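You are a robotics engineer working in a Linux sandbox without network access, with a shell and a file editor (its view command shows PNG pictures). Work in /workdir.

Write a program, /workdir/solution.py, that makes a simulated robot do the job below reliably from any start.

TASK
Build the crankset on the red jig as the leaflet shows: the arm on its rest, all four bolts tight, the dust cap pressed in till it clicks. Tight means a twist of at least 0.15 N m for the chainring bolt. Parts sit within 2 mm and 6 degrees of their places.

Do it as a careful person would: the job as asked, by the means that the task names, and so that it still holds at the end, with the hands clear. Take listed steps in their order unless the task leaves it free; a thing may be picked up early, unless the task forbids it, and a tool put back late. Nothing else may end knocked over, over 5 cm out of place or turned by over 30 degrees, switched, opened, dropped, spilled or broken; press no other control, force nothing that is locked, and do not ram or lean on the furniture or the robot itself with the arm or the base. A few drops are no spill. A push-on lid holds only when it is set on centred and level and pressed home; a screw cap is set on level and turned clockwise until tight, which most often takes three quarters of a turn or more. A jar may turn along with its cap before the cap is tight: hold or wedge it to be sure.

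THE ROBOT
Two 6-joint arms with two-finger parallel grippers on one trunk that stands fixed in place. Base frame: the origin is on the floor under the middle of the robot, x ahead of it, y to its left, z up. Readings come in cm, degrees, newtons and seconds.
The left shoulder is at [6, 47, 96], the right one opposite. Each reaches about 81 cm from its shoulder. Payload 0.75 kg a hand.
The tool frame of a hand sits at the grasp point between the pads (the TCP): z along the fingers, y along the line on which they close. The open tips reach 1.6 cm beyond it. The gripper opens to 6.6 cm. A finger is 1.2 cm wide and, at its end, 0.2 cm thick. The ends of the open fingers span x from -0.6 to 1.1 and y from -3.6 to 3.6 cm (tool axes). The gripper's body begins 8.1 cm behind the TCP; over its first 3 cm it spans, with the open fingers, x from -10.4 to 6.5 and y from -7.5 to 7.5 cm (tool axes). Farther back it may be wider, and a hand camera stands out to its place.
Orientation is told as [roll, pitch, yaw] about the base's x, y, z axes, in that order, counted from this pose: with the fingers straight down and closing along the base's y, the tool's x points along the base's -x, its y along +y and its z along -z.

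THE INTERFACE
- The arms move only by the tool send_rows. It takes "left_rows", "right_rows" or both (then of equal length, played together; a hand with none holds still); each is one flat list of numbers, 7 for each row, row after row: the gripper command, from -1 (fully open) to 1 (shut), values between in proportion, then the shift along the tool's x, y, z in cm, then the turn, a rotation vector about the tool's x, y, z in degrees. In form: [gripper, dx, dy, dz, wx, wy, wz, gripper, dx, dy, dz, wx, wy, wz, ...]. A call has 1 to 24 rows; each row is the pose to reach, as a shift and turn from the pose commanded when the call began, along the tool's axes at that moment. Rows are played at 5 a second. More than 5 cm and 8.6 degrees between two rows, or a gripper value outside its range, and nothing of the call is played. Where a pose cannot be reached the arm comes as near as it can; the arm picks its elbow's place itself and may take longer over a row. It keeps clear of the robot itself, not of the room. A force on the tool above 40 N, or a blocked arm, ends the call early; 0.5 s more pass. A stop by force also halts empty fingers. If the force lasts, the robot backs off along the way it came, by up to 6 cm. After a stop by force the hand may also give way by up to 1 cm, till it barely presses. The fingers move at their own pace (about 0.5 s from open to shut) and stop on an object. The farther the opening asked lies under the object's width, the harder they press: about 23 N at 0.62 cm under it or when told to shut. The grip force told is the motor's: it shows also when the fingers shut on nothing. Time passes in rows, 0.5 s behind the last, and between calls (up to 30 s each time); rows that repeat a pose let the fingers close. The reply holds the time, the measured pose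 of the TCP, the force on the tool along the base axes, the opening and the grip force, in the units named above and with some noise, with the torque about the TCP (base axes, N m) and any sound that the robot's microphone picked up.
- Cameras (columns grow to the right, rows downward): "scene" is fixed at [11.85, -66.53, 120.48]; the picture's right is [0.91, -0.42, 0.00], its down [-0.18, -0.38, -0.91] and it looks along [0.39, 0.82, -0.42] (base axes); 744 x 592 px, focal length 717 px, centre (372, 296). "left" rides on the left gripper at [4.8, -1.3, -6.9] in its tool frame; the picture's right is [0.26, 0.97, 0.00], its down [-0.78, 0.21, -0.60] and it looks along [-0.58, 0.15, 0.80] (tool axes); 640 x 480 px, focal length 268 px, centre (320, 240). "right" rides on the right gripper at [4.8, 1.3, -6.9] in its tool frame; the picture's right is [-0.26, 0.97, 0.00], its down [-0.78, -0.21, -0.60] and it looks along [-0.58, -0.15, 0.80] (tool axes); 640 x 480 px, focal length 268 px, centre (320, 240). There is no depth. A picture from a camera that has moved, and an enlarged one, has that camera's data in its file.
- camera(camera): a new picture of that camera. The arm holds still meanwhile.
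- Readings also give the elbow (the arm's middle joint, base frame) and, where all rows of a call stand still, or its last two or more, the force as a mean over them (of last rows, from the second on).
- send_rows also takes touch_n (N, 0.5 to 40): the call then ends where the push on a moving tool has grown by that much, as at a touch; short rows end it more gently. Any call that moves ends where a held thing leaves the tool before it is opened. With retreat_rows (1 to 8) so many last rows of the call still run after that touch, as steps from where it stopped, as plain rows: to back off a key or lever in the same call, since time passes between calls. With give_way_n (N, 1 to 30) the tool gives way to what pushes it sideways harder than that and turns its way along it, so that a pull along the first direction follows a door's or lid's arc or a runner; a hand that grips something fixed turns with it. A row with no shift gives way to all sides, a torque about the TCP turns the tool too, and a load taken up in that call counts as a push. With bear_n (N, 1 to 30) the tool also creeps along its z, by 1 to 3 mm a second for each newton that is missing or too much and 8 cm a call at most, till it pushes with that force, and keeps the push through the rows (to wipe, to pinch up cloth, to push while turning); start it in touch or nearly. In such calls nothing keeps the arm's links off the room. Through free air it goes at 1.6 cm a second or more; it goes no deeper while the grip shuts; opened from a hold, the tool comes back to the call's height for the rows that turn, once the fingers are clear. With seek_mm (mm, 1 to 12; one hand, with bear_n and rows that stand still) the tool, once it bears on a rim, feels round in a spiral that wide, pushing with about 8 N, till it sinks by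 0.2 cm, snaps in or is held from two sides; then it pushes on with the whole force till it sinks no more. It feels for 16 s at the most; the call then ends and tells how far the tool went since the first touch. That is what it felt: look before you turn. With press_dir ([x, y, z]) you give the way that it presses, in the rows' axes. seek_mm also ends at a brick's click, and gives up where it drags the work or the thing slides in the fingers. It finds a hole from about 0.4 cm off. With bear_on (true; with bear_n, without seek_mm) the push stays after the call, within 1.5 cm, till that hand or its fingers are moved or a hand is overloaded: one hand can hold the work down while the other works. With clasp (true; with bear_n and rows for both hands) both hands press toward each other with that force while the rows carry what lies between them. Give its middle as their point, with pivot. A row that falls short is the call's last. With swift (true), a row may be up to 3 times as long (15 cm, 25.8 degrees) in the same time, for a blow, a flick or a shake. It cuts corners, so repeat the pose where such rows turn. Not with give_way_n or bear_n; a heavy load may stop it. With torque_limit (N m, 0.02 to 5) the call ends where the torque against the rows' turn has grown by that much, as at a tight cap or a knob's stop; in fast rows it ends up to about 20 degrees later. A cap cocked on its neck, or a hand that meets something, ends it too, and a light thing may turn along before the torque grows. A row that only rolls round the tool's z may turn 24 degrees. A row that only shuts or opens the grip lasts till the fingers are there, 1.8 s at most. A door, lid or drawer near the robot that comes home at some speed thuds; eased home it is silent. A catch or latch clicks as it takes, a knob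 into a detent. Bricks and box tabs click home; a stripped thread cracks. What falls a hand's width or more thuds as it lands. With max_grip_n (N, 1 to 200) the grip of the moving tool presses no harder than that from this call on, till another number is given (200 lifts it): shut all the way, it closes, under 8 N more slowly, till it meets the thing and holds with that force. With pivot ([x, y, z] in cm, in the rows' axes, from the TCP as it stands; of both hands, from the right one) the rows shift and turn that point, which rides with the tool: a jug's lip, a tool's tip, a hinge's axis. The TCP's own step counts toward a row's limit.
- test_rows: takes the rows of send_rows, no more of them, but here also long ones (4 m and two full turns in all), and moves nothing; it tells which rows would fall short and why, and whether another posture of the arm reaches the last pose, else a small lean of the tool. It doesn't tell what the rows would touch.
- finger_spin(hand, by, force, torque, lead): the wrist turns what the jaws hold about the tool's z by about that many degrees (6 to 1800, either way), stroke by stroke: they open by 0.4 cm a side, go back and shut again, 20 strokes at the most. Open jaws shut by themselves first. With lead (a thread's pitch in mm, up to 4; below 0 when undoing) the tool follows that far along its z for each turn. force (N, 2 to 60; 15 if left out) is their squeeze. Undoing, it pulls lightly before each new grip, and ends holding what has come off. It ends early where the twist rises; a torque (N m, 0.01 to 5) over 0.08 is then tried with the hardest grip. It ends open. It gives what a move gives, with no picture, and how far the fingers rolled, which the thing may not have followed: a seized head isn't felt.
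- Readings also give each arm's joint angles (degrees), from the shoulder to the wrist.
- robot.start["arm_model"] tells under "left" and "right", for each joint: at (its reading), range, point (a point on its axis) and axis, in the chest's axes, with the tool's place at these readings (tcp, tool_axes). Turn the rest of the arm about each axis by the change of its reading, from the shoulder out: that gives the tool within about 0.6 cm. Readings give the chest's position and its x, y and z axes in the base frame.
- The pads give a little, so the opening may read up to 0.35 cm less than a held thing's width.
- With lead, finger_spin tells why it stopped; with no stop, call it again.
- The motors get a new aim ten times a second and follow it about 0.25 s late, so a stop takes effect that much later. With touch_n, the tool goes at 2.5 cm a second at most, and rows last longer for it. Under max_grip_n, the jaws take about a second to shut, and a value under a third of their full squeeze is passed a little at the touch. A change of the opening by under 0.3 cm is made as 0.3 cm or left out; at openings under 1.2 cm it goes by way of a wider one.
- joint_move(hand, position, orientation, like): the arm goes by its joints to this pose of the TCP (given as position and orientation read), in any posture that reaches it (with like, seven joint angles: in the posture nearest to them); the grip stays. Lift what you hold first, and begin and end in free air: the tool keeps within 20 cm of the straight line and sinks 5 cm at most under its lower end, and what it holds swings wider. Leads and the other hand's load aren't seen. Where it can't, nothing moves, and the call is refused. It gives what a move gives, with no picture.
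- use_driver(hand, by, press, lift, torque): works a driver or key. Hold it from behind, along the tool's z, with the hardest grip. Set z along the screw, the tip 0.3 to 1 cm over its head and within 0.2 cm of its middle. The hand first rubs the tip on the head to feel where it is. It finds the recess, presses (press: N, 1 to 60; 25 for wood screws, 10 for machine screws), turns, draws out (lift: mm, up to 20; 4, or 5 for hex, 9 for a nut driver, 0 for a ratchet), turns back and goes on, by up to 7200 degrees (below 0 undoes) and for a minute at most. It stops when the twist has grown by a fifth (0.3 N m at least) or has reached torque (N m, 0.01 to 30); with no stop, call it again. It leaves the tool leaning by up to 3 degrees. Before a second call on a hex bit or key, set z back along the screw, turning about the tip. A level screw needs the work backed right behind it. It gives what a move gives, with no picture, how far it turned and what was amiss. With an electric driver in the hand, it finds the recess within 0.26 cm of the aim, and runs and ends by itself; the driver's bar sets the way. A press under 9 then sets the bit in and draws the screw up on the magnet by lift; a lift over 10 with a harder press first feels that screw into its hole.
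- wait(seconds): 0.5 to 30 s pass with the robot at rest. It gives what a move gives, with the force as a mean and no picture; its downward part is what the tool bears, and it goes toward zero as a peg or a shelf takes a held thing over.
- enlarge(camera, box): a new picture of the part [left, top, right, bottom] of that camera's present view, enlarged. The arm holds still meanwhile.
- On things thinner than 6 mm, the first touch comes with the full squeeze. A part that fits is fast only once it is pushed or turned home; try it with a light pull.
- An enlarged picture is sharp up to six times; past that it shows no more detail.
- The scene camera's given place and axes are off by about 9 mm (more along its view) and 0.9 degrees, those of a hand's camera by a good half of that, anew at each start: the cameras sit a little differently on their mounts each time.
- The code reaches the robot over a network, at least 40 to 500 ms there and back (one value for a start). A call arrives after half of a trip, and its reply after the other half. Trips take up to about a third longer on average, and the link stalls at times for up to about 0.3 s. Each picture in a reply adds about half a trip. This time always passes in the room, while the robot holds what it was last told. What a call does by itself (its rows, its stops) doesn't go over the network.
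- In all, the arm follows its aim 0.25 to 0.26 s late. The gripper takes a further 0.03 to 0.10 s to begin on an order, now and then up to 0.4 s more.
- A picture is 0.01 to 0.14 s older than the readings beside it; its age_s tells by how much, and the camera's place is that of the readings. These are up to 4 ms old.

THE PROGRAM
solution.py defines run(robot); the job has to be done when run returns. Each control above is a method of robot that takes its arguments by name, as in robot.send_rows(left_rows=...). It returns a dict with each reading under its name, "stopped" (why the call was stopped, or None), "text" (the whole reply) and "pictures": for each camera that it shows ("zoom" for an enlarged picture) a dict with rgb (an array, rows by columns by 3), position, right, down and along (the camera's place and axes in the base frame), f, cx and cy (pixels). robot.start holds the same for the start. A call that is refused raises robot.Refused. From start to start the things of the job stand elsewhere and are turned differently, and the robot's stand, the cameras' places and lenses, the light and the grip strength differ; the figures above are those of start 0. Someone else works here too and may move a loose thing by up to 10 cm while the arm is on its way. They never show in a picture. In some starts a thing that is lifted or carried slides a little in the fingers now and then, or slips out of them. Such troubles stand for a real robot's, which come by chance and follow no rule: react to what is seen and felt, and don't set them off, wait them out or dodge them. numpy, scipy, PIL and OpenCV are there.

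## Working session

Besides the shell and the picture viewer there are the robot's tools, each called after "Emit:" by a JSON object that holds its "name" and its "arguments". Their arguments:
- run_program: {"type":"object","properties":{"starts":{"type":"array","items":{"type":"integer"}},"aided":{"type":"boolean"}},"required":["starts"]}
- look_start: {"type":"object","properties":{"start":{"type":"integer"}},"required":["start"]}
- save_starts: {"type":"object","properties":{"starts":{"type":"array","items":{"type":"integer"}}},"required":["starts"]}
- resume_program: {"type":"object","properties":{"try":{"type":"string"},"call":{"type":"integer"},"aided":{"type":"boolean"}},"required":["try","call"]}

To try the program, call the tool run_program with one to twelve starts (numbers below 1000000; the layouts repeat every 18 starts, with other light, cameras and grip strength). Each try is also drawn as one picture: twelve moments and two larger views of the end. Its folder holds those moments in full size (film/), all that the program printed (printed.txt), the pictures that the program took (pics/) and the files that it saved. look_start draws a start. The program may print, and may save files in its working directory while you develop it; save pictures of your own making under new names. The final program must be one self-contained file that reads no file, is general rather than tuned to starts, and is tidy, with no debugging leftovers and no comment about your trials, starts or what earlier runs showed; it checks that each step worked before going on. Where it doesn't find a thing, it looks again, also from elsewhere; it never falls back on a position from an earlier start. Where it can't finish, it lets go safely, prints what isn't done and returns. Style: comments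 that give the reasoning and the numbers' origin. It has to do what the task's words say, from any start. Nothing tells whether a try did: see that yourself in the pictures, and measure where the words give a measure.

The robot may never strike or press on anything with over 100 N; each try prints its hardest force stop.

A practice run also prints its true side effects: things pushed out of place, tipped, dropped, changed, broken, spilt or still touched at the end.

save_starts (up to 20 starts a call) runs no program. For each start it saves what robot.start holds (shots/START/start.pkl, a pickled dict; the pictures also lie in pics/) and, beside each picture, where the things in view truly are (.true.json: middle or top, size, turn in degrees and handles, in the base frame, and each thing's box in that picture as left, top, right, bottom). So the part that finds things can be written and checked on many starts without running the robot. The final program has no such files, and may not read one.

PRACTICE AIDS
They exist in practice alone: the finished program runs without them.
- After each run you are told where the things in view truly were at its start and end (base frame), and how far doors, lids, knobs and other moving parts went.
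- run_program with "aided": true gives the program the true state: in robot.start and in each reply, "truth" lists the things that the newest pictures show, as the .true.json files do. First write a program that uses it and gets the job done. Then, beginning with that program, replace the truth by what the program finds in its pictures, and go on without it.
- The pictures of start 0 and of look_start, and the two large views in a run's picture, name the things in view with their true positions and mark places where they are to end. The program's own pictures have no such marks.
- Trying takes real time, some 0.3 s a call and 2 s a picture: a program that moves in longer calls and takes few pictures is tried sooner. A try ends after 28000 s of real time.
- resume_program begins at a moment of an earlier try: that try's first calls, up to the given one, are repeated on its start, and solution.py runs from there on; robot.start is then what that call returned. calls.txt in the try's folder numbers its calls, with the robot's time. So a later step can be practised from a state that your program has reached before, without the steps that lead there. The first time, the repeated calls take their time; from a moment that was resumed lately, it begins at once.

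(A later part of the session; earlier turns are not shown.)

```bash
cd /workdir && cat src/c_vision.py src/d_shapes.py
```

```text
# ---------------------------------------------------------------------------------------------
# Seeing.  The metal parts mirror their surroundings, so they are found by their edges: a shape
# is a list of edge points with their directions, which is matched and then fitted to a picture.
# ---------------------------------------------------------------------------------------------


def arc(centre, radius, count, start=0.0, end=360.0):
    a = start + (np.arange(count) + 0.5) * (end - start) / count
    return np.c_[np.asarray(centre) + polar(radius, a), polar(np.sign(end - start), a + 90)]


def segment(a, b, count, margin=0.1):
    a, b = np.asarray(a, float), np.asarray(b, float)
    t = np.linspace(margin, 1 - margin, count)[:, None] if count != 1 else np.array([[0.5]])
    return np.c_[a + t * (b - a), np.tile((b - a) / norm(b - a), (count, 1))]


def shading(lines):
    """Lines along which shades run, without an edge at a known place; short directions mark them."""
    return np.vstack(lines) * (1, 1, 1, 0.5, 0.5, 0.5)


def rough(lines):
    """Points on a glittering surface, where edges run any way; they have no direction."""
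    return np.vstack(lines) * (1, 1, 1, 0, 0, 0)


def is_shading(edges):
    return norm(edges[:, 3:], axis=1) < 0.7


def moved(m, edges):
    return np.c_[apply(m, edges[:, :3]), edges[:, 3:] @ m[:3, :3].T]


def prism(corners, bottom, top, eye, count, margin=0.1):
    """Top edges of an upright prism (corners counter-clockwise), and the foot where it shows."""
    edges = []
    for a, b in zip(corners, np.roll(corners, -1, 0)):
        edges.append(segment((*a[:2], top), (*b[:2], top), count, margin))
        if (eye[0] - a[0]) * (b[1] - a[1]) - (eye[1] - a[1]) * (b[0] - a[0]) > 0:
            edges.append(segment((*a[:2], bottom), (*b[:2], bottom), count, margin))
    return np.vstack(edges)


def plate(outline, bottom, top, eye):
    """Silhouette of a flat plate (material left of its outline): the foot where a wall shows."""
    shows = ((eye - outline[:, :3]) * np.cross(outline[:, 3:], UP)).sum(1) > 0
    edges = outline.copy()
    edges[:, 2] = np.where(shows, bottom, top)
    return edges


def facing(eye, radius, z, count, half=75):
    """The arc of a circle about the z axis that lies toward `eye`."""
    toward = np.degrees(np.arctan2(eye[1], eye[0]))
    return arc((0, 0, z), radius, count, toward - half, toward + half)


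def wall(eye, radius, bottom, top, sides, foot):
    """The two side lines of a cylinder about the z axis, and the near arc of its foot."""
    far = np.hypot(eye[0], eye[1])
    if far < 1.3 * radius:
        return np.zeros((0, 6))
    toward, half = np.degrees(np.arctan2(eye[1], eye[0])), np.degrees(np.arccos(radius / far))
    return np.vstack([segment(polar(radius, a, bottom), polar(radius, a, top), sides, 0.15)
                      for a in (toward - half, toward + half)]
                     + [facing(eye, radius, bottom, foot, half)])


def unhidden(edges, eye, drums):
    """Leave out the points that lie behind upright cylinders (x, y, radius, bottom, top)."""
    p, keep = edges[:, :3], np.ones(len(edges), bool)
    d = eye - p
    a = (d[:, :2] ** 2).sum(1) + 1e-9
    dz = np.where(np.abs(d[:, 2]) < 1e-9, 1e-9, d[:, 2])
    for x, y, radius, bottom, top in drums:
        o = p[:, :2] - (x, y)
        b = (o * d[:, :2]).sum(1)
        room = b * b - a * ((o * o).sum(1) - (radius - 0.01) ** 2)
        root = np.sqrt(np.maximum(room, 0))
        t0, t1 = (bottom + 0.01 - p[:, 2]) / dz, (top - 0.01 - p[:, 2]) / dz
        enter = np.maximum.reduce([(-b - root) / a, np.minimum(t0, t1), 0 * a])
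        keep &= (room <= 0) | (enter >= np.minimum((-b + root) / a, np.maximum(t0, t1)))
    return edges[keep]


def behind(points, eye, body, margin=0.0):
    """Which points a convex body hides.  A body: outward normals, and a point on each face."""
    normals, anchors = (np.array(part, float) for part in body)
    room = (normals * anchors).sum(1) + margin - points @ normals.T
    rate = (eye - points) @ normals.T
    t = room / np.where(np.abs(rate) < 1e-9, 1e-9, rate)
    return np.where(rate < 0, t, 0).max(-1).clip(0) < np.where(rate >= 0, t, 1).min(-1)


def finger_bodies(width):
    return [([(0, 0, 1), (0, -s, -0.097), (0, s, 0.45), (1, 0, 0.215), (-1, 0, 0.352)],
             [(0, 0, 1.6), (0, s * width / 2, 1.6), (0, s * (width / 2 + 0.25), 1.6),
              (0.8, 0, 1.6), (-0.15, 0, 1.6)]) for s in (1, -1)]


def sample(image, at, border=cv2.BORDER_REPLICATE):
    at = at.astype(np.float32)
    if at.ndim == 2:
        return sample(image, at[:, None], border)[:, 0] if len(at) else image[:0, 0]
    return np.concatenate([cv2.remap(image, at[i:i + 30000, :, 0], at[i:i + 30000, :, 1],
                                     cv2.INTER_LINEAR, borderMode=border)
                           for i in range(0, len(at), 30000)])


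class View:
    """A hand camera's picture, with the arm's joint angles when it was taken."""

    def __init__(self, arm, picture):
        self.arm, self.width = arm, arm.width
        self.rgb = np.asarray(picture["rgb"])
        self.f = picture["f"]
        self.centre = np.array([picture["cx"], picture["cy"]]) - 0.5
        self.size = np.array(self.rgb.shape[1::-1])
        self.q = backward(arm.shoulder, camera_pose(picture) @ inv(nominal_mount(arm.side)))
        # The square root evens out edges in light and in shade.
        self.image = cv2.GaussianBlur(np.sqrt(self.rgb.astype(np.float32) / 255), (0, 0), 0.8)
        self.flows = {}

    @property
    def tool(self):
        return self.arm.true_pose(self.q)

    @property
    def camera(self):
        return self.tool @ self.arm.mount

    def project(self, in_camera):
        return self.centre + self.f * in_camera[..., :2] / np.maximum(in_camera[..., 2:], 0.3)

    def pixels(self, points):
        p = np.asarray(points, float)
        return self.project(apply(inv(self.camera), p.reshape(-1, 3))).reshape(p.shape[:-1] + (2,))

    def on_level(self, pixels, z):
        """Where the rays through these pixels meet the level z."""
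        c, p = self.camera, (np.asarray(pixels, float) - self.centre) / self.f
        rays = np.concatenate([p, np.ones(p.shape[:-1] + (1,))], -1) @ c[:3, :3].T
        return c[:3, 3] + rays * ((z - c[2, 3]) / np.minimum(rays[..., 2:], -1e-3))

    def shows(self, points, margin=0.04):
        """Which of these points lie in the picture and not behind a finger."""
        u = self.pixels(points)
        seen = np.all((u > 3) & (u < self.size - 4), -1)
        for body in finger_bodies(self.width):
            seen &= ~behind(apply(inv(self.tool), points), self.arm.mount[:3, 3], body, margin)
        return seen

    def trace(self, m, edges):
        """Pixels and picture normals of edge points whose frame is m in the camera's."""
        u = self.project(apply(m, edges[:, :3]))
        d = self.project(apply(m, edges[:, :3] + 0.01 * edges[:, 3:])) - u
        d /= norm(d, axis=1)[:, None] + 1e-12
        return u, np.c_[d[:, 1], -d[:, 0]]

    def edges_of(self, shape, pose):
        edges = shape(apply(inv(pose), self.camera[:3, 3]))
        return edges[self.shows(apply(pose, edges[:, :3]))]

    def scale(self, point):
        """Pixels to the cm at that point."""
        return self.f / max(apply(inv(self.camera), point)[2], 1.0)

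    def tolerance(self, pose):
        """Within how many pixels an edge of a thing at this pose counts as found."""
        return max(0.8, 0.012 * self.scale(pose[:3, 3]))

    def flow(self, blur):
        """Edge direction at each pixel (as a doubled angle), the same for weak and strong edges."""
        if blur not in self.flows:
            if 0 not in self.flows:
                gx, gy = (cv2.Sobel(self.image, -1, *k, scale=1 / 8) for k in ((1, 0), (0, 1)))
                xx, xy, yy = (gx * gx).sum(2), (gx * gy).sum(2), (gy * gy).sum(2)
                grain = 6 * np.median((xx + yy)[::4, ::4]) + 4e-5
                self.flows[0] = np.dstack([xx - yy, 2 * xy]) / (xx + yy + grain)[..., None]
            if blur:
                self.flows[blur] = cv2.GaussianBlur(self.flows[0], (0, 0), blur)
        return self.flows[blur]

    def nearest_edges(self, u, n, reach, image=None):
        """The strongest step within `reach` pixels along each normal; near ones count more."""
        s = np.arange(-np.ceil(reach) - 1.5, np.ceil(reach) + 1.51, 0.5)
        v = sample(self.image if image is None else image, u[:, None] + n[:, None] * s[:, None])
        g = (v[:, 4:] - v[:, :-4]) / 2
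        g = norm(g, axis=2) if g.ndim == 3 else np.maximum(g, 0)
        s, rows = s[2:-2], np.arange(len(u))
        peaks = (g[:, 1:-1] >= g[:, :-2]) & (g[:, 1:-1] >= g[:, 2:])
        k = np.argmax(peaks * np.sqrt(g[:, 1:-1]) * np.exp(-0.5 * (s[1:-1] / reach) ** 2), 1) + 1
        a, b, c = g[rows, k - 1], g[rows, k], g[rows, k + 1]
        off = s[k] + 0.5 * np.clip(0.5 * (a - c) / np.minimum(a - 2 * b + c, -1e-9), -1, 1)
        found = u + n * off[:, None]
        along = (sample(self.flow(0), found) * doubled(n)).sum(1)
        return found, peaks[rows, k - 1] & (along > 0.35)


def doubled(n):
    return np.stack([n[..., 0] ** 2 - n[..., 1] ** 2, 2 * n[..., 0] * n[..., 1]], -1)


def likeness(view, edges, poses, blur):
    """For each of many poses, how well the picture's edges run along the shape's (-1 to 1)."""
    m = (inv(view.camera) @ poses).astype(np.float32)
    e = edges.astype(np.float32)
    p = e[:, :3] @ m[:, :3, :3].transpose(0, 2, 1) + m[:, None, :3, 3]
    t = e[:, 3:] @ m[:, :3, :3].transpose(0, 2, 1)
    d = t[..., :2] * p[..., 2:] - p[..., :2] * t[..., 2:]
    d /= np.sqrt(d[..., :1] ** 2 + d[..., 1:] ** 2) + 1e-9
    seen = sample(view.flow(blur), view.project(p), cv2.BORDER_CONSTANT)
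    return -(seen * doubled(d)).sum((1, 2)) / max(len(edges), 1)


def climb(score, spread, count=500, rounds=6):
    """Cross-entropy search: draw around the best guesses so far.  score(guesses, 0..1)."""
    rng, spread = np.random.default_rng(0), np.asarray(spread, float)
    guesses = rng.normal(size=(3 * count, len(spread))) * spread
    guesses[0] = 0
    for i in range(rounds):
        best = guesses[np.argsort(-score(guesses, i / rounds))[:30]]
        scatter = 0.4 * np.cov(best.T) + np.diag(spread ** 2) * 1e-4 + 1e-12 * np.eye(len(spread))
        noise = rng.normal(size=(count, len(spread))) @ np.linalg.cholesky(scatter).T
        guesses = np.vstack([best, best[rng.integers(30, size=count)] + noise])
    return guesses[np.argmax(score(guesses, 0.999))]


class Fit:
    """A shape's pose, the share of its edge points that were found, and those points."""

    def __init__(self, pose, share, seen, sights):
        self.pose, self.share, self.seen, self.sights = pose, share, seen, sights


def fit(views, shape, pose, spread, reaches=(4, 3, 2, 2), prior=None, image=None):
    """Draw a shape onto the nearest edges.  spread: how far it may leave `prior`, in its axes."""
    prior, weight = pose if prior is None else prior, 1 / np.asarray(spread, float) ** 2
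    for reach in reaches:
        sights, total = [], 0
        for view in views:
            edges = view.edges_of(shape, pose)
            edges = edges[~is_shading(edges)]
            total += len(edges)
            if len(edges):
                u, n = view.trace(inv(view.camera) @ pose, edges)
                found, ok = view.nearest_edges(u, n, reach, image)
                sights.append((view, edges[ok, :3], found[ok], n[ok]))
        for _ in range(4):
            h, g, near = np.diag(weight), weight * to_steps(inv(prior) @ pose), 0
            for view, points, found, n in sights:
                m = inv(view.camera) @ pose
                p = apply(m, points)
                miss = ((view.project(p) - found) * n).sum(1)
                pull = (view.f / p[:, 2:]
                        * np.c_[n, -(n * p[:, :2]).sum(1) / p[:, 2]]) @ m[:3, :3]
                j = np.c_[pull, np.radians(np.cross(points, pull))]
                # Neighbouring points err alike, so all of them count as some 30 free ones.
                sigma = max(0.5, reach / 4)
                w = min(1, 30 / max(len(miss), 1)) / (sigma ** 2 + miss ** 2)
                h, g = h + j.T @ (w[:, None] * j), g + j.T @ (w * miss)
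                near += (np.abs(miss) < view.tolerance(pose)).sum()
            pose = pose @ from_steps(-np.linalg.solve(h, g))
    return Fit(pose, near / max(total, 1), total, sights)


def shaded_share(view, shape, pose):
    """The share for a shape with shading, scaled to match that of a shape with edges alone.

    A table's rim has shades as well, but all of one direction; so those across must show too.
    On a thread the edges' mean strength is 0.6 and more, on the bare table 0.1 to 0.3.
    """
    edges = view.edges_of(shape, pose)
    u, n = view.trace(inv(view.camera) @ pose, edges)
    keep = n.any(1)
    if keep.sum() < 8:
        return 0.0
    glitter = 1.0 if keep.all() else min(1.0, norm(sample(view.flow(0), u[~keep]), axis=1).mean() / 0.65)
    edges, u, n = edges[keep], u[keep], n[keep]
    found, ok = view.nearest_edges(u, n, 2)
    hit = np.where(is_shading(edges), (sample(view.flow(2), u) * doubled(n)).sum(1) > 0.4,
                   ok & (norm(found - u, axis=1) < view.tolerance(pose)))
    across = doubled(n) @ doubled(n)[hit].sum(0) < 0
    return 1.4 * glitter * np.sqrt(hit.mean() * hit[across].sum() / max(across.sum(), 10))


def find(view, shape, guess, spread, prior_spread=None, count=500):
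    """Search about a guess, then fit.  The shape is searched in all axes with a spread."""
    spread = np.asarray(spread, float)
    edges = view.edges_of(shape, guess)
    if len(edges) < 8:
        return Fit(guess, 0.0, len(edges), [])
    edges = edges[::max(1, len(edges) // 110)]
    coarse = 4 if view.scale(guess[:3, 3]) * spread[:2].max() > 12 else 2

    def score(steps, stage):
        blur = (coarse, 2, 1)[int(3 * stage)]
        return (likeness(view, edges, guess @ from_steps(steps), blur)
                - 0.002 * ((steps / spread) ** 2).sum(1))

    pose = guess @ from_steps(climb(score, spread, count))
    return fit([view], shape, pose, spread if prior_spread is None else prior_spread,
               (3, 2, 2), guess)


def scan(view, shape, guess, radius, yaws=(0,), keep=3):
    """The likeliest level poses within `radius` of a guess, best first."""
    step = 2.5 / view.scale(guess[:3, 3])
    line = np.arange(-radius, radius + step, step)
    grid = np.stack(np.meshgrid(line, line), -1).reshape(-1, 2)
    moves = from_steps(np.c_[grid, np.zeros((len(grid), 4))])
    scores = []
    for yaw in yaws:
        pose = guess @ turn(2, yaw)
        edges = shape(apply(inv(pose), view.camera[:3, 3]))
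        scores.append(likeness(view, edges[::max(1, len(edges) // 60)], moves @ pose, 2))
    scores, poses = np.array(scores), []
    for _ in range(keep):
        k, i = np.unravel_index(np.argmax(scores), scores.shape)
        poses.append(moves[i] @ guess @ turn(2, yaws[k]))
< truncated lines 323-337 >
..., -6.18), (18.98, 6.18), (-6.18, 6.18)])
PLATE_TOP, POST_TOP, POST_RADIUS = 1.16, 4.2, 1.205
POCKET_FLATS = 1.44
REST_X, REST_TOP = 14.5, 6.3
JIG_DRUMS = ([(x, y, POST_RADIUS, PLATE_TOP, POST_TOP) for x, y, _ in HOLES]
             + [(REST_X, 0, POST_RADIUS, PLATE_TOP, REST_TOP)])

# Crank board: origin on the table under its middle, x along the crank's arm, y away from us.
BOARD = np.array([(-16.0, -10.0), (16.0, -10.0), (16.0, 10.0), (-16.0, 10.0)])
BOARD_TOP = 1.7


def hexagon(flats, first_corner=0.0):
    return polar(flats / np.sqrt(3), first_corner + 60 * np.arange(6))


def finger_edges(width):
    """The three sharp outlines of each finger: its end, its back and its outer front."""
    edges = []
    for s in (1, -1):
        def point(x, out, z):
            return x, s * (width / 2 + out), z
        for a, b, count in ((point(0.78, 0, 1.6), point(-0.15, 0, 1.6), 8),
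                            (point(-0.15, 0, 1.6), point(-2.3, 0.594, -4.5), 20),
                            (point(1.68, 1.97, -2.5), point(0.816, 0.244, 1.6), 20)):
            edges.append(segment(*((b, a) if s > 0 else (a, b)), count, 0.8 / count))
    return np.vstack(edges)


def jig_shape(eye):
    edges = [prism(PLATE, 0.2, PLATE_TOP, eye, 22, 0.04), arc((REST_X, 0, REST_TOP), POST_RADIUS, 20)]
    for hole in HOLES:
        edges.append(arc(hole + POST_TOP * UP, POST_RADIUS, 30))
    return unhidden(np.vstack(edges), eye, JIG_DRUMS)


def board_shape(eye):
    return prism(BOARD, 0.25, BOARD_TOP, eye, 36, 0.03)


def about(shape, m):
    """The same shape, told in a frame that lies at m in its own."""
    return lambda eye: moved(inv(m), shape(apply(m, eye)))


NUT_FLATS, FLANGE, NUT_HEIGHT, BARREL = 1.4, 0.3, 1.68, 0.492
SPACER_RADIUS, SPACER_HEIGHT = 0.79, 0.355
BOLT_LENGTH, SHANK_LENGTH, HEAD_RADIUS, SHANK_RADIUS = 1.9, 1.1, 0.65, 0.39
CAP_RADIUS, CAP_HEIGHT, PLUG_LENGTH = 1.4, 1.3, 0.6
KEY_FLATS, HANDLE_HEIGHT = 0.6, 10.9
HANDLE_BODY = (np.vstack([np.eye(3), -np.eye(3)]), ball(HANDLE_HEIGHT * UP, np.array([4, 0.9, 0.9])))
RING_THICKNESS, SPIDER_THICKNESS, HUB_TOP = 0.3, 0.5, 2.7

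# Heights over the table at which the parts sit on the jig.
NUT_SEAT = POST_TOP - FLANGE
NUT_TOP = NUT_SEAT + NUT_HEIGHT
SPACER_SEAT = POST_TOP + RING_THICKNESS
LARGE_RING_SEAT = SPACER_SEAT + 0.4
CRANK_SEAT = LARGE_RING_SEAT + RING_THICKNESS
SPIDER_TOP = CRANK_SEAT + SPIDER_THICKNESS
BOLT_SEAT = SPIDER_TOP - SHANK_LENGTH


def post_shape(eye):
    return np.vstack([arc((0, 0, 0), POST_RADIUS, 48),
                      prism(hexagon(POCKET_FLATS, 30), 0, 0, np.zeros(3), 6, 0.15)])


def barrel_shape(eye, bottom=FLANGE, foot=10):
    """What shows of a sleeve nut above the level `bottom`."""
    return np.vstack([wall(eye, BARREL, bottom, NUT_HEIGHT - 0.15, 7, foot),
                      arc((0, 0, NUT_HEIGHT), 0.437, 28), arc((0, 0, NUT_HEIGHT), 0.372, 24)])


def nut_shape(eye):
    return unhidden(np.vstack([prism(hexagon(NUT_FLATS), 0, FLANGE, eye, 6, 0.15), barrel_shape(eye)]),
                    eye, [(0, 0, BARREL - 0.01, FLANGE, NUT_HEIGHT - 0.12)])


def sheen(eye, radius, bottom, top, count):
    """A lying cylinder mirrors the table at its sides, which hides them, and the room on top."""
    toward = np.degrees(np.arctan2(eye[1], eye[0]))
    return shading([segment(polar(radius, toward + a, bottom), polar(radius, toward + a, top), count)
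                    for a in (-40, -20, 0, 20, 40)])


def nut_side_shape(eye):
    far, near = (0, FLANGE) if eye[2] > 0 else (FLANGE, 0)
    corners = hexagon(NUT_FLATS)
    edges = [prism(corners, far, near, eye, 6, 0.15), arc((0, 0, 0), 0.372, 12),
             sheen(eye, BARREL, FLANGE, NUT_HEIGHT, 9), arc((0, 0, NUT_HEIGHT - 0.06), 0.485, 24)]
    edges += [segment(c, c + FLANGE * UP, 4, 0.2) for c in corners]
    return unhidden(np.vstack(edges), eye, [(0, 0, BARREL - 0.01, FLANGE, NUT_HEIGHT - 0.06),
                                            (0, 0, NUT_FLATS / 2, 0, FLANGE)])


def spacer_shape(eye):
    return np.vstack([arc((0, 0, SPACER_HEIGHT), SPACER_RADIUS, 48),
                      wall(eye, SPACER_RADIUS, 0, SPACER_HEIGHT, 0, 18),
                      arc((0, 0, SPACER_HEIGHT), 0.565, 30)])


def head_shape(eye):
    """A bolt's head: its rounded rim shows as the flat's edge in front, as an outline behind."""
    return np.vstack([facing(-eye, 0.639, 1.86, 24, 85), facing(eye, 0.591, BOLT_LENGTH, 20, 80),
                      wall(eye, HEAD_RADIUS, SHANK_LENGTH, 1.8, 6, 18),
                      arc((0, 0, BOLT_LENGTH), 0.373, 24)])


def recess_shape(eye):
    """The hexagonal recess in a bolt's head, a corner toward x."""
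    corners, mouth, floor = hexagon(KEY_FLATS), BOLT_LENGTH - 0.065, BOLT_LENGTH - 0.42
    deep = np.vstack([prism(corners, floor, floor, np.zeros(3), 6, 0.15)]
                     + [segment(c + floor * UP, c + mouth * UP, 6, 0.15) for c in corners])
    through = deep[:, :3] + (eye - deep[:, :3]) * (mouth - deep[:, 2:3]) / (eye[2] - deep[:, 2:3])
    shows = (through @ polar(1, np.arange(30, 360, 60)).T).max(1) < KEY_FLATS / 2 - 0.01
    return np.vstack([prism(corners, mouth, mouth, np.zeros(3), 6, 0.15), deep[shows]])


def bolt_shape(eye):
    shank = wall(eye, SHANK_RADIUS, 0.13, SHANK_LENGTH, 6, 10)
    return np.vstack([head_shape(eye), unhidden(shank, eye, [(0, 0, HEAD_RADIUS, SHANK_LENGTH, 1.8)])])


def bolt_side_shape(eye):
    threads = rough([facing(eye, SHANK_RADIUS, z, 4, 40) for z in np.linspace(0.2, 0.9, 8)])
    edges = [threads, wall(eye, HEAD_RADIUS, SHANK_LENGTH, BOLT_LENGTH - 0.05, 9, 0),
             arc((0, 0, 0), 0.27, 16), arc((0, 0, SHANK_LENGTH + 0.01), HEAD_RADIUS - 0.01, 30),
             arc((0, 0, BOLT_LENGTH - 0.01), 0.61, 30), arc((0, 0, BOLT_LENGTH), 0.373, 14)]
    return unhidden(np.vstack(edges), eye, [(0, 0, 0.27, 0, 0.2), (0, 0, SHANK_RADIUS - 0.01, 0.15, SHANK_LENGTH),
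                                            (0, 0, 0.61, SHANK_LENGTH, BOLT_LENGTH - 0.01)])


def cap_shape(eye):
    return np.vstack([arc((0, 0, CAP_HEIGHT - 0.15), CAP_RADIUS, 48),
                      wall(eye, CAP_RADIUS, PLUG_LENGTH, CAP_HEIGHT - 0.15, 0, 18),
                      arc((0, 0, CAP_HEIGHT), CAP_RADIUS - 0.15, 40)])


def key_shape(eye):
    """The hex key: origin at its tip, x along the handle and toward a corner of the shaft."""
    corners = hexagon(KEY_FLATS)
    shows = polar(1, np.arange(30, 360, 60)) @ eye > KEY_FLATS / 2
    shaft = [segment(corners[i], corners[(i + 1) % 6], 5, 0.2) for i in np.flatnonzero(shows)]
    for corner in corners[shows != np.roll(shows, 1)]:
        shaft += [segment(corner, corner + 2 * UP, 14), segment(corner + 2 * UP, corner + 8.6 * UP, 14)]
    shaft = np.vstack(shaft + [wall(eye, 0.68, 8.7, 10, 4, 0)])
    bar = shift(z=HANDLE_HEIGHT) @ turn(1, 90)
    edges = [shaft[~behind(shaft[:, :3], eye, HANDLE_BODY)],
             moved(bar, wall(apply(inv(bar), eye), 0.93, -4.3, 4.3, 14, 0))]
    for end in (-1, 1):  # the outline of a box's end whose edges are rounded by 0.65
        ray = np.array([3.35 * end, 0, HANDLE_HEIGHT]) - eye
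        across = np.cross(ray, (end, 0, 0))
        axes = np.array([v / norm(v) for v in (np.cross(across, ray), across)])
        normals = polar(1, np.linspace(-55, 55, 9))[:, :2] @ axes
        points = eye + ray + 0.65 * normals + np.clip(3 * normals, -1, 1) * (0, 0.25, 0.25)
        edges.append(np.c_[points, np.cross(normals, ray / norm(ray))])
    return np.vstack(edges)


def lobe_shape(eye):
    """The end of one of the spider's arms, in a sleeve nut's frame with x outward."""
    lobe = moved(shift(-5.2, 0, SPIDER_TOP - NUT_SEAT), LOBE_OUTLINE)
    return np.vstack([plate(lobe, lobe[0, 2] - SPIDER_THICKNESS, lobe[0, 2], eye),
                      arc((0, 0, lobe[0, 2]), 0.53, 24), arc((0, 0, NUT_HEIGHT), 0.372, 24)])


def hub_shape(eye):
    """What a cap held over the hub leaves to be seen."""
    return np.vstack([facing(eye, 1.87, HUB_TOP, 40, 100), facing(eye, 1.145, HUB_TOP, 30, 60)])


def stack_shape(level):
    """The jig with its four nuts, of which all above `level` shows."""
    def shape(eye):
        nuts = [moved(shift(*seat), barrel_shape(eye - seat, level - NUT_SEAT, 0))
                for seat in HOLES + NUT_SEAT * UP]
        return np.vstack(nuts + [jig_shape(eye)[::2]] * (level == POST_TOP))
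    return shape


def ring_shape(teeth, inner, pitch, tip):
    """A chainring: origin in the middle of its underside, holes at 45 degrees to the axes."""
    outline = []
    for hole, a in zip(HOLES, HOLE_ANGLES):
        outline += [arc(hole, 0.545, 14, 360, 0), arc(hole, 0.93, 10, a + 105, a + 255),
                    arc((0, 0, 0), inner, 14, a + 76, a + 14)]
    for a in np.arange(teeth) * 360 / teeth:
        outline += [arc(polar(pitch, a), 0.408, 3, a + 255, a + 105),
                    arc((0, 0, 0), tip, 1, a, a + 360 / teeth)]
    outline = np.vstack(outline)
    return lambda eye: plate(outline, 0, RING_THICKNESS, eye)


LOBE_OUTLINE = np.vstack([segment((2.75, -1.34, 0), (5.33, -1.01, 0), 8),
                          arc((5.2, 0, 0), 1.016, 12, -80, 80),
                          segment((5.33, 1.01, 0), (2.75, 1.34, 0), 8)])
SPIDER_OUTLINE = np.vstack([moved(turn(2, a), LOBE_OUTLINE) for a in HOLE_ANGLES])
SPIDER_HOLES = np.vstack([arc(hole + SPIDER_THICKNESS * UP, 0.53, 16) for hole in HOLES])
ARM_OUTLINE = np.vstack([segment((2, -1.79, 0), (17, -1.14, 0), 26, 0.02),
                         arc((17, 0, 0), 1.14, 10, -85, 85),
                         segment((17, 1.14, 0), (2, 1.79, 0), 26, 0.02)])
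ARM_BODY = ([(0, 0, 1), (0, 0, -1), (-1, 0, 0), (1, 0, 0), (0.04, 1, 0), (0.04, -1, 0)],
            [(0, 0, 2.6), (0, 0, 1.1), (0, 0, 0), (18, 0, 0), (0, 1.9, 0), (0, -1.9, 0)])


def crank_shape(eye):
    """The crank: origin amid the spider's underside, x along the arm."""
    spider = np.vstack([plate(SPIDER_OUTLINE, 0.02, SPIDER_THICKNESS, eye), SPIDER_HOLES])
    spider = unhidden(spider[~behind(spider[:, :3], eye, ARM_BODY, 0.1)], eye,
                      [(0, 0, 2.0, 0.6, HUB_TOP)])
    return np.vstack([spider, plate(ARM_OUTLINE, 1.23, 2.57, eye), arc((17, 0, 2.57), 0.77, 12),
                      arc((0, 0, HUB_TOP), 1.87, 24), arc((0, 0, HUB_TOP), 1.145, 24)])


# ---------------------------------------------------------------------------------------------
# How each kind of part is taken.  Grasps are tabled by heading (in the part's frame) and lean.
# ---------------------------------------------------------------------------------------------

HEADING_STEP = 10
HEADINGS = np.arange(0, 360, HEADING_STEP)
LEANS = np.arange(0, 56, 5)


def grasp_at(point, heading, lean):
    """The fingers astride `point`, their lowest corners level with it.

    A finger's end runs from x = -0.15 to 0.8.  Leaning, the part goes toward the lower corner.
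    """
    sine = np.sin(np.radians(lean))
    drop = (0.475 - 0.4 * abs(sine)) * abs(sine)
    return shift(*(point + drop * UP)) @ tool_axes(heading, lean) @ shift(-0.32 - 0.4 * sine, 0, -1.6)


class Kind:
    """width: between the pads.  period: the turn that leaves it the same.  blocks: its bulk.
    grip(heading): where the fingers' ends go and which way the hand leans (1 or -1), or None."""

    def __init__(self, name, shape, width, period, blocks, grip):
        self.name, self.shape, self.width, self.period = name, shape, width, period
        self.blocks = np.array(blocks, float)
        self.round = period == HEADING_STEP
        x, _, _, half, _, radius, _, top = self.blocks[0]
        self.middle, self.size = np.array([x, 0, top / 2]), np.hypot(half + radius, top / 2)
        self.small = self.size < 3
        self.depth_tolerance = 0.07 if top < 1 else 0.14
        self.upright, self.forms, self.tilts = self, [self], (0,)
        self.grasps = np.tile(np.eye(4), (len(HEADINGS), len(LEANS), 1, 1))
        self.taken = np.array([grip(heading) is not None for heading in HEADINGS])
        for i in np.flatnonzero(self.taken):
            point, way = grip(HEADINGS[i])
            self.grip_x = point[0]
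            self.grasps[i] = [grasp_at(np.array(point), HEADINGS[i], way * lean) for lean in LEANS]

    def may_lie(self, shape, tilts, height, grip, slant):
        """Add the form in which it lies on its side, its foot toward x and `height` up.

        The hand comes from the top end's side, `grip` from the foot, camera down or camera up.
        Let go with less than `slant`, the part rocks onto its foot.
        """
        lie = shift(self.middle[2], 0, height) @ turn(1, -np.mean(tilts)) @ turn(2, 30)
        point = (self.middle[2] - grip, 0, 0.12)
        form = Kind(self.name, about(shape, inv(lie)), self.width, 360,
                    [(0, 0, 0, 0.25, 0, 0.75, 0, 1.4)], {0: (point, 1), 180: (point, -1)}.get)
        form.upright, form.tilts = self, np.mean(tilts) - tilts
        form.stood = np.array([shift(z=0.012 * s) @ turn(1, -s) @ turn(2, 30) @ inv(lie)
                               for s in np.linspace(0, slant, 4)])
        self.forms.append(form)


def pillar(x, y, radius, bottom, top):
    """A block is (x, y, yaw, half length, half width, corner radius, bottom, top)."""
    return x, y, 0, 0, 0, radius, bottom, top


def rim_grip(radius):
    """A ring is pinched across its rim, midway between two lobes."""
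    return lambda h: (polar(radius, h + 90, -0.15), 1) if h % 90 == 0 else None


NUT = Kind("sleeve nut", nut_shape, 2 * BARREL, 60, [pillar(0, 0, 0.8, 0, NUT_HEIGHT)],
           lambda h: ((0, 0, 0.55), 1))
SPACER = Kind("spacer", spacer_shape, 2 * SPACER_RADIUS, HEADING_STEP,
              [pillar(0, 0, SPACER_RADIUS, 0, SPACER_HEIGHT + 0.2)], lambda h: ((0, 0, 0.0), 1))
BOLT = Kind("bolt", bolt_shape, 2 * HEAD_RADIUS, HEADING_STEP,
            [pillar(0, 0, HEAD_RADIUS, 0, BOLT_LENGTH)], lambda h: ((0, 0, 1.3), 1))
CAP = Kind("dust cap", cap_shape, 2 * CAP_RADIUS, HEADING_STEP,
           [pillar(0, 0, CAP_RADIUS, 0, CAP_HEIGHT)], lambda h: ((0, 0, 0.68), 1))
SMALL_RING = Kind("small chainring", ring_shape(32, 5.5, 6.45, 6.74), 0.95, 90,
                  [pillar(0, 0, 6.74, 0, RING_THICKNESS)], rim_grip(6.05))
LARGE_RING = Kind("large chainring", ring_shape(40, 6.8, 8.06, 8.35), 1.26, 90,
                  [pillar(0, 0, 8.35, 0, RING_THICKNESS)], rim_grip(7.5))
CRANK = Kind("crank", crank_shape, 3.4, 360,
             [(8.5, 0, 0, 8.5, 0, 1.7, 1.2, HUB_TOP), (0, 0, 45, 5.2, 0, 1.1, 0, SPIDER_THICKNESS),
              (0, 0, 135, 5.2, 0, 1.1, 0, SPIDER_THICKNESS)],
             lambda h: ((4.5, 0, 1.15), 1) if h % 180 == 0 else None)
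CRANK_FEET = np.array([(3.0, -2.2), (3.0, 2.2), (17.0, 0.0)])  # it tips onto its arm's end
KEY = Kind("hex key", key_shape, 1.8, 180,
           [(0, 0, 0, 3.1, 0, 0.9, 10, 11.8), pillar(0, 0, 0.35, 0, 10)], lambda h: None)
NUT.may_lie(nut_side_shape, (99,), 0.74, 1.1, 24)
BOLT.may_lie(bolt_side_shape, (89, 73), 0.44, 1.45, 6)  # flat on its head, or down on its tip
```

```bash
cd /workdir && cat src/e_calib.py src/f_room.py
```

```text
# ---------------------------------------------------------------------------------------------
# Calibration.  The hand lies some degrees from where it is read, and its camera sits loosely.
# The fingers' outlines give the camera's seat; a few views of a fixed slab give the joints' zeros.
# ---------------------------------------------------------------------------------------------

OFFSET_SPREAD = np.array([0.15, 0.15, 0.15, 3.0, 3.0, 3.0])
MOUNT_SPREAD = np.array([0.45, 0.45, 0.45, 0.35, 0.35, 0.35])
TABLE_GREEN = np.array([0.93, 1.0, 0.915])  # of the square-rooted picture, in white light


def tints(view):
    """Red against green and green against blue, free of brightness."""
    r, g, b = cv2.split(view.image * view.arm.gains)
    total = r + g + b + 0.15
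    return (r - g) / total, (g - b) / total


def balance_colours(view):
    """Take the camera's colour cast out: the greenest sixth of a view from above is the table."""
    pixels = view.image[(finger_cover(view) == 0) & (view.image.max(2) > 0.35)][::7]
    green = pixels[:, 1] ** 2 / (pixels[:, 0] ** 1.6 * pixels[:, 2] ** 0.4 + 1e-3)
    table = np.median(pixels[green > np.percentile(green, 84)], 0)
    view.arm.gains = (TABLE_GREEN * table[1] / table).astype(np.float32)


def redness(view):
    warm, yellow = tints(view)
    return np.clip(np.minimum(warm - 0.055, 0.45 * warm - yellow) * 40, -1, 1)


def woodness(view):
    warm, yellow = tints(view)
    return np.clip(np.minimum.reduce([warm - 0.005, yellow - 0.04, yellow - 0.6 * warm]) * 60, -1, 1)


def is_green(view):
    warm, yellow = tints(view)
    return ((warm < -0.008) & (yellow > 0.005)).astype(np.uint8)


def is_orange(view):
    warm, yellow = tints(view)
    return (warm > 0.075) & (yellow > 0.065)


def finger_cover(view):
    """1 where a finger (with a margin) hides the room."""
    cover = np.zeros(view.rgb.shape[:2], np.uint8)
    for s in (1, -1):
        corners = [(x, s * (view.width / 2 + out), z) for z, xs, outs in
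                   ((1.7, (-0.25, 0.9), (-0.08, 0.35)), (-4.5, (-2.5, 2.3), (0.45, 3.4)))
                   for x in xs for out in outs]
        u = view.project(apply(inv(view.arm.mount), corners)).clip(-20000, 20000)
        cv2.fillConvexPoly(cover, cv2.convexHull(u.astype(np.int32)), 1)
    return cover


def seat_camera(view):
    """Set the camera's place on the hand from the black fingers' outlines; give their edge points."""
    light = view.image.max(2)
    dark = np.clip((np.percentile(light, 15) * 1.55 - light) * 15, -1, 1).astype(np.float32)
    maps = [cv2.GaussianBlur(dark, (0, 0), blur) for blur in (10, 5, 2)]
    edges, nominal = finger_edges(view.width), inv(nominal_mount(view.arm.side))
    _, n = view.trace(nominal, edges)

    def score(steps, stage):
        m, k = nominal @ from_steps(steps), int(3 * stage)
        u = view.project(edges[:, :3] @ m[:, :3, :3].transpose(0, 2, 1) + m[:, None, :3, 3])
        gap = n * (10, 6, 3)[k]
        return (sample(maps[k], u - gap) - sample(maps[k], u + gap)).mean(1)

    steps = climb(score, (0.45, 0.45, 0.45, 0.2, 0.2, 0.2), 600, 7)
    for reach in (6, 4, 2, 2):
        u, n = view.trace(nominal @ from_steps(steps), edges)
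        found, ok = view.nearest_edges(u, n, reach, light)

        def misses(s):
            u = view.project(apply(nominal @ from_steps(s), edges[ok, :3]))
            return np.r_[((u - found[ok]) * n[ok]).sum(1) / max(0.4, reach / 5), s / MOUNT_SPREAD]

        steps = least_squares(misses, steps, loss="cauchy").x
    view.arm.mount = inv(nominal @ from_steps(steps))
    return view, edges[ok, :3], found[ok], n[ok]


def slab_guess(view, colour, corners, top):
    """Rough pose of a slab from the largest patch of its colour; its long side runs along y."""
    patch = ((colour(view) > 0) & (finger_cover(view) == 0)).astype(np.uint8)
    patch = cv2.morphologyEx(patch, cv2.MORPH_OPEN, np.ones((7, 7), np.uint8))
    count, labels, stats, _ = cv2.connectedComponentsWithStats(patch)
    best = None
    for i in np.flatnonzero(stats[1:, cv2.CC_STAT_AREA] > 500) + 1:
        points = view.on_level(np.argwhere(labels == i)[::5, ::-1], TABLE + top)
        points = points[norm(points - view.camera[:3, 3], axis=1) < 60]
        if len(points) > 100 and (best is None or len(points) > len(best)):
            best = points
    if best is None:
        return None
    middle = np.percentile(best, (2, 98), 0).mean(0)
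    return flat(middle[0], middle[1], TABLE, -90) @ shift(-corners[:, 0].mean())


def find_slab(view, colour, shape, corners, top, guess, spread, sway):
    """Match a slab's colour along its rim, then fit its edges.  The camera may sway by `sway`."""
    inside = (colour(view) * (1 - finger_cover(view))).astype(np.float32)
    maps = [cv2.GaussianBlur(inside, (0, 0), blur) for blur in (7, 3, 1.5)]
    rim = prism(corners, top, top, corners.mean(0), 14, 0.03)
    outward = np.cross(rim[:, 3:], UP)
    wrist = shift(*wrist_of(view.tool))
    spreads = np.array([spread, spread, 0.1 + 0.1 * sway, 1.5 * spread, sway, sway, sway])

    def poses(s):
        zero = np.zeros((len(s), 3))
        return (wrist @ from_steps(np.c_[zero, s[:, 4:]]) @ inv(wrist) @ guess
                @ from_steps(np.c_[s[:, :3], zero[:, :2], s[:, 3]]))

    def score(s, stage):
        k, m = int(3 * stage), inv(view.camera) @ poses(s)
        gap = outward * (1.2, 0.7, 0.4)[k]
        points = np.vstack([rim[:, :3] - gap, rim[:, :3] + gap, rim[:, :3] + gap - top * UP])
        u = view.project(points @ m[:, :3, :3].transpose(0, 2, 1) + m[:, None, :3, 3])
        v = sample(maps[k], u, cv2.BORDER_CONSTANT).reshape(len(s), 3, -1)
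        return (v[:, 0] - np.minimum(v[:, 1], v[:, 2])).mean(1) - 0.004 * ((s / spreads) ** 2).sum(1)

    pose = poses(climb(score, spreads, 700, 9)[None])[0]
    loose = np.array([0.3, 0.3, 0.3, 0.8, 0.8, 0.8]) * min(1, 0.3 + sway)
    return find(view, shape, pose, loose, 4 * loose, 700)


def calibrate(arm, fingers, fits, pose):
    """Joint zeros, camera seat and the slab's level pose that explain all the edge points."""
    nominal = nominal_mount(arm.side)
    start = np.r_[arm.offsets, to_steps(inv(nominal) @ arm.mount), pose[:3, 3], yaw_of(pose)]

    def misses(x, sigma):
        mount, slab = nominal @ from_steps(x[6:12]), flat(*x[12:])
        arm.set_offsets(x[:6])
        view, points, found, n = fingers
        out = [((view.project(apply(inv(mount), points)) - found) * n).sum(1) / 0.5]
        for view, points, found, n in (f.sights[0] for f in fits):
            m = inv(view.tool @ mount) @ slab
            out.append(((view.project(apply(m, points)) - found) * n).sum(1) / sigma)
        # The robust loss must not discount the priors, so each is given in many small shares.
        priors = np.r_[x[:6] / OFFSET_SPREAD, x[6:12] / MOUNT_SPREAD, (x[14] - TABLE) / 0.3]
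        return np.concatenate(out + [np.tile(priors / 3, 40)])

    for sigma in (20, 3, 0.7):
        start = least_squares(misses, start, loss="cauchy", args=(sigma,), max_nfev=25).x
    arm.mount = nominal @ from_steps(start[6:12])
    left = misses(start, 1.0)[len(fingers[1]):]
    parts = np.split(left, np.cumsum([len(f.sights[0][1]) for f in fits]))[:-1]
    return flat(*start[12:]), [float(np.median(np.abs(p))) for p in parts]


# ---------------------------------------------------------------------------------------------
# Keeping clear.  The room is a list of upright blocks, the hand a list of balls.
# ---------------------------------------------------------------------------------------------

TABLE_BLOCK = np.array([(50, 0, 0, 80, 120, 0, 0, TABLE)], float)
# Each group begins with its slab.  The leaflet stands behind the jig, leaning back.
JIG_BLOCKS = np.array([(6.4, 0, 0, 12.6, 6.2, 0, 0, PLATE_TOP), (0, 27, 0, 22, 8, 0, 0, 22)]
                      + [pillar(*d) for d in JIG_DRUMS])

# The ring board: origin midway between the rings, which lie on two rails.
RING_STAND, RING_SPACING = 2.9, 18.4
RING_BOARD_BLOCKS = np.array([(-0.7, 0, 0, 18.5, 10, 0, 0, BOARD_TOP), (-0.7, 0, 0, 17, 5.5, 0, 0, 2.55)])

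# The places on the crank board.  The hex key stands in a holder, its handle across the board;
# it counts as a wall, since the hand comes down from above.
CRANK_STAND = shift(-10.45, 4.6, 2.5)
SPACER_PEGS = [shift(x, -3.6, 2.7) for x in (-2.1, 1.9, 5.9, 9.9)]
BOLT_CUPS = [shift(x, y, 2.0) for x in (-14.1, -10.1) for y in (-7.8, -3.6)]
KEY_STAND, HOLDER_DEPTH = flat(13.5, 5.5, BOARD_TOP, 90), 4.3
BOARD_BLOCKS = np.array([(0, 0, 0, 16, 10, 0, 0, BOARD_TOP), pillar(13.5, 5.5, 1.3, 0, 6.0),
                         (13.5, 5.5, 90, 3.2, 0, 1.1, 0, 13.6),
                         pillar(-10.45, 4.6, 1.6, 0, 2.5), pillar(4.0, 4.6, 1.2, 0, 3.7)]
                        + [pillar(*p[:2, 3], 0.65, 0, 2.65) for p in SPACER_PEGS]
                        + [pillar(*p[:2, 3], 1.0, 0, 3.1) for p in BOLT_CUPS])

# Balls (x, y, z, radius) in the tool frame, with some margin except at the fingers' ends.
# A finger's y counts from its inner face.
FINGER_BALLS = np.array([(0.1, 0.15, 1.25, 0.3), (0.55, 0.15, 1.25, 0.3), (0.0, 0.4, 0.5, 0.5),
                         (0.65, 0.4, 0.5, 0.5), (0.2, 0.7, -0.6, 1.0), (0.0, 1.3, -2.3, 1.7),
                         (-0.3, 1.8, -4.5, 2.4)])
BODY_BALLS = np.array([(-0.8, y, -7.9, 2.9) for y in (-6.5, -3.3, 0, 3.3, 6.5)]
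                      + [(5.3, y, -7.7, 2.0) for y in (-1.4, 1.4)]
                      + [(-8.3, 0, -10.3, 3.6), (-1, 0, -12, 3.8), (0, 0, -16, 3.8), (0, 0, -20, 4)])


def hand_balls(opening):
    finger = FINGER_BALLS + (0, opening / 2, 0, 0)
    return np.vstack([finger, finger * (1, -1, 1, 1), BODY_BALLS])


def placed(pose, blocks):
    """The blocks of a thing that stands at this pose."""
    middles = apply(pose, np.c_[blocks[:, :2], np.zeros(len(blocks))])
    return np.c_[middles[:, :2], blocks[:, 2] + yaw_of(pose), blocks[:, 3:6],
                 blocks[:, 6:] + middles[:, 2:]]


def corners_of(block):
    """Points that span a block."""
    x, y, yaw, half_x, half_y, radius, bottom, top = block
    rim = polar(1, np.arange(22.5, 360, 45))
    rim = 1.08 * radius * rim + np.sign(rim) * (half_x, half_y, 0)
    return np.vstack([apply(flat(x, y, z, yaw), rim) for z in (bottom, top)])


def within(block, points):
    """Which points lie over or under a block."""
    at = from_steps(np.pad(np.reshape(points, (-1, 3))[:, :2], ((0, 0), (0, 4))))
    return clearance([(*block[:6], -1, 1)], np.zeros((1, 4)), at) < 0


def underside(blocks):
    """Points (as balls) on the lower rims of a thing's blocks."""
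    points = [apply(flat(x, y, bottom, yaw), polar(radius, np.arange(0, 360, 45)) + (along, 0, 0))
              for x, y, yaw, half, _, radius, bottom, _ in blocks
              for along in np.linspace(-half, half, int(half) + 1)]
    return np.pad(np.vstack(points), ((0, 0), (0, 1)))


def clearance(blocks, balls, poses):
    """The least gap between the blocks and the balls, for each pose of the balls' frame."""
    poses = np.asarray(poses, np.float32)
    p = balls[:, :3].astype(np.float32) @ np.swapaxes(poses[..., :3, :3], -1, -2)
    p += poses[..., None, :3, 3]
    least = np.full(p.shape[:-1], np.inf, np.float32)
    low, high = p.reshape(-1, 3).min(0), p.reshape(-1, 3).max(0)
    for x, y, yaw, half_x, half_y, radius, bottom, top in blocks:
        if norm(np.clip((x, y), low[:2], high[:2]) - (x, y)) > half_x + half_y + radius + 7:
            continue  # too far off to matter
        local = np.abs((p[..., :2] - (x, y)) @ turn(2, yaw)[:2, :2]) - (half_x, half_y)
        side = norm(local.clip(0), axis=-1) + local.max(-1).clip(None, 0) - radius
        height = np.maximum(p[..., 2] - top, bottom - p[..., 2])
        gap = np.hypot(side.clip(0), height.clip(0)) + np.maximum(side, height).clip(None, 0)
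        least = np.minimum(least, gap)
    return (least - balls[:, 3]).min(-1)
```

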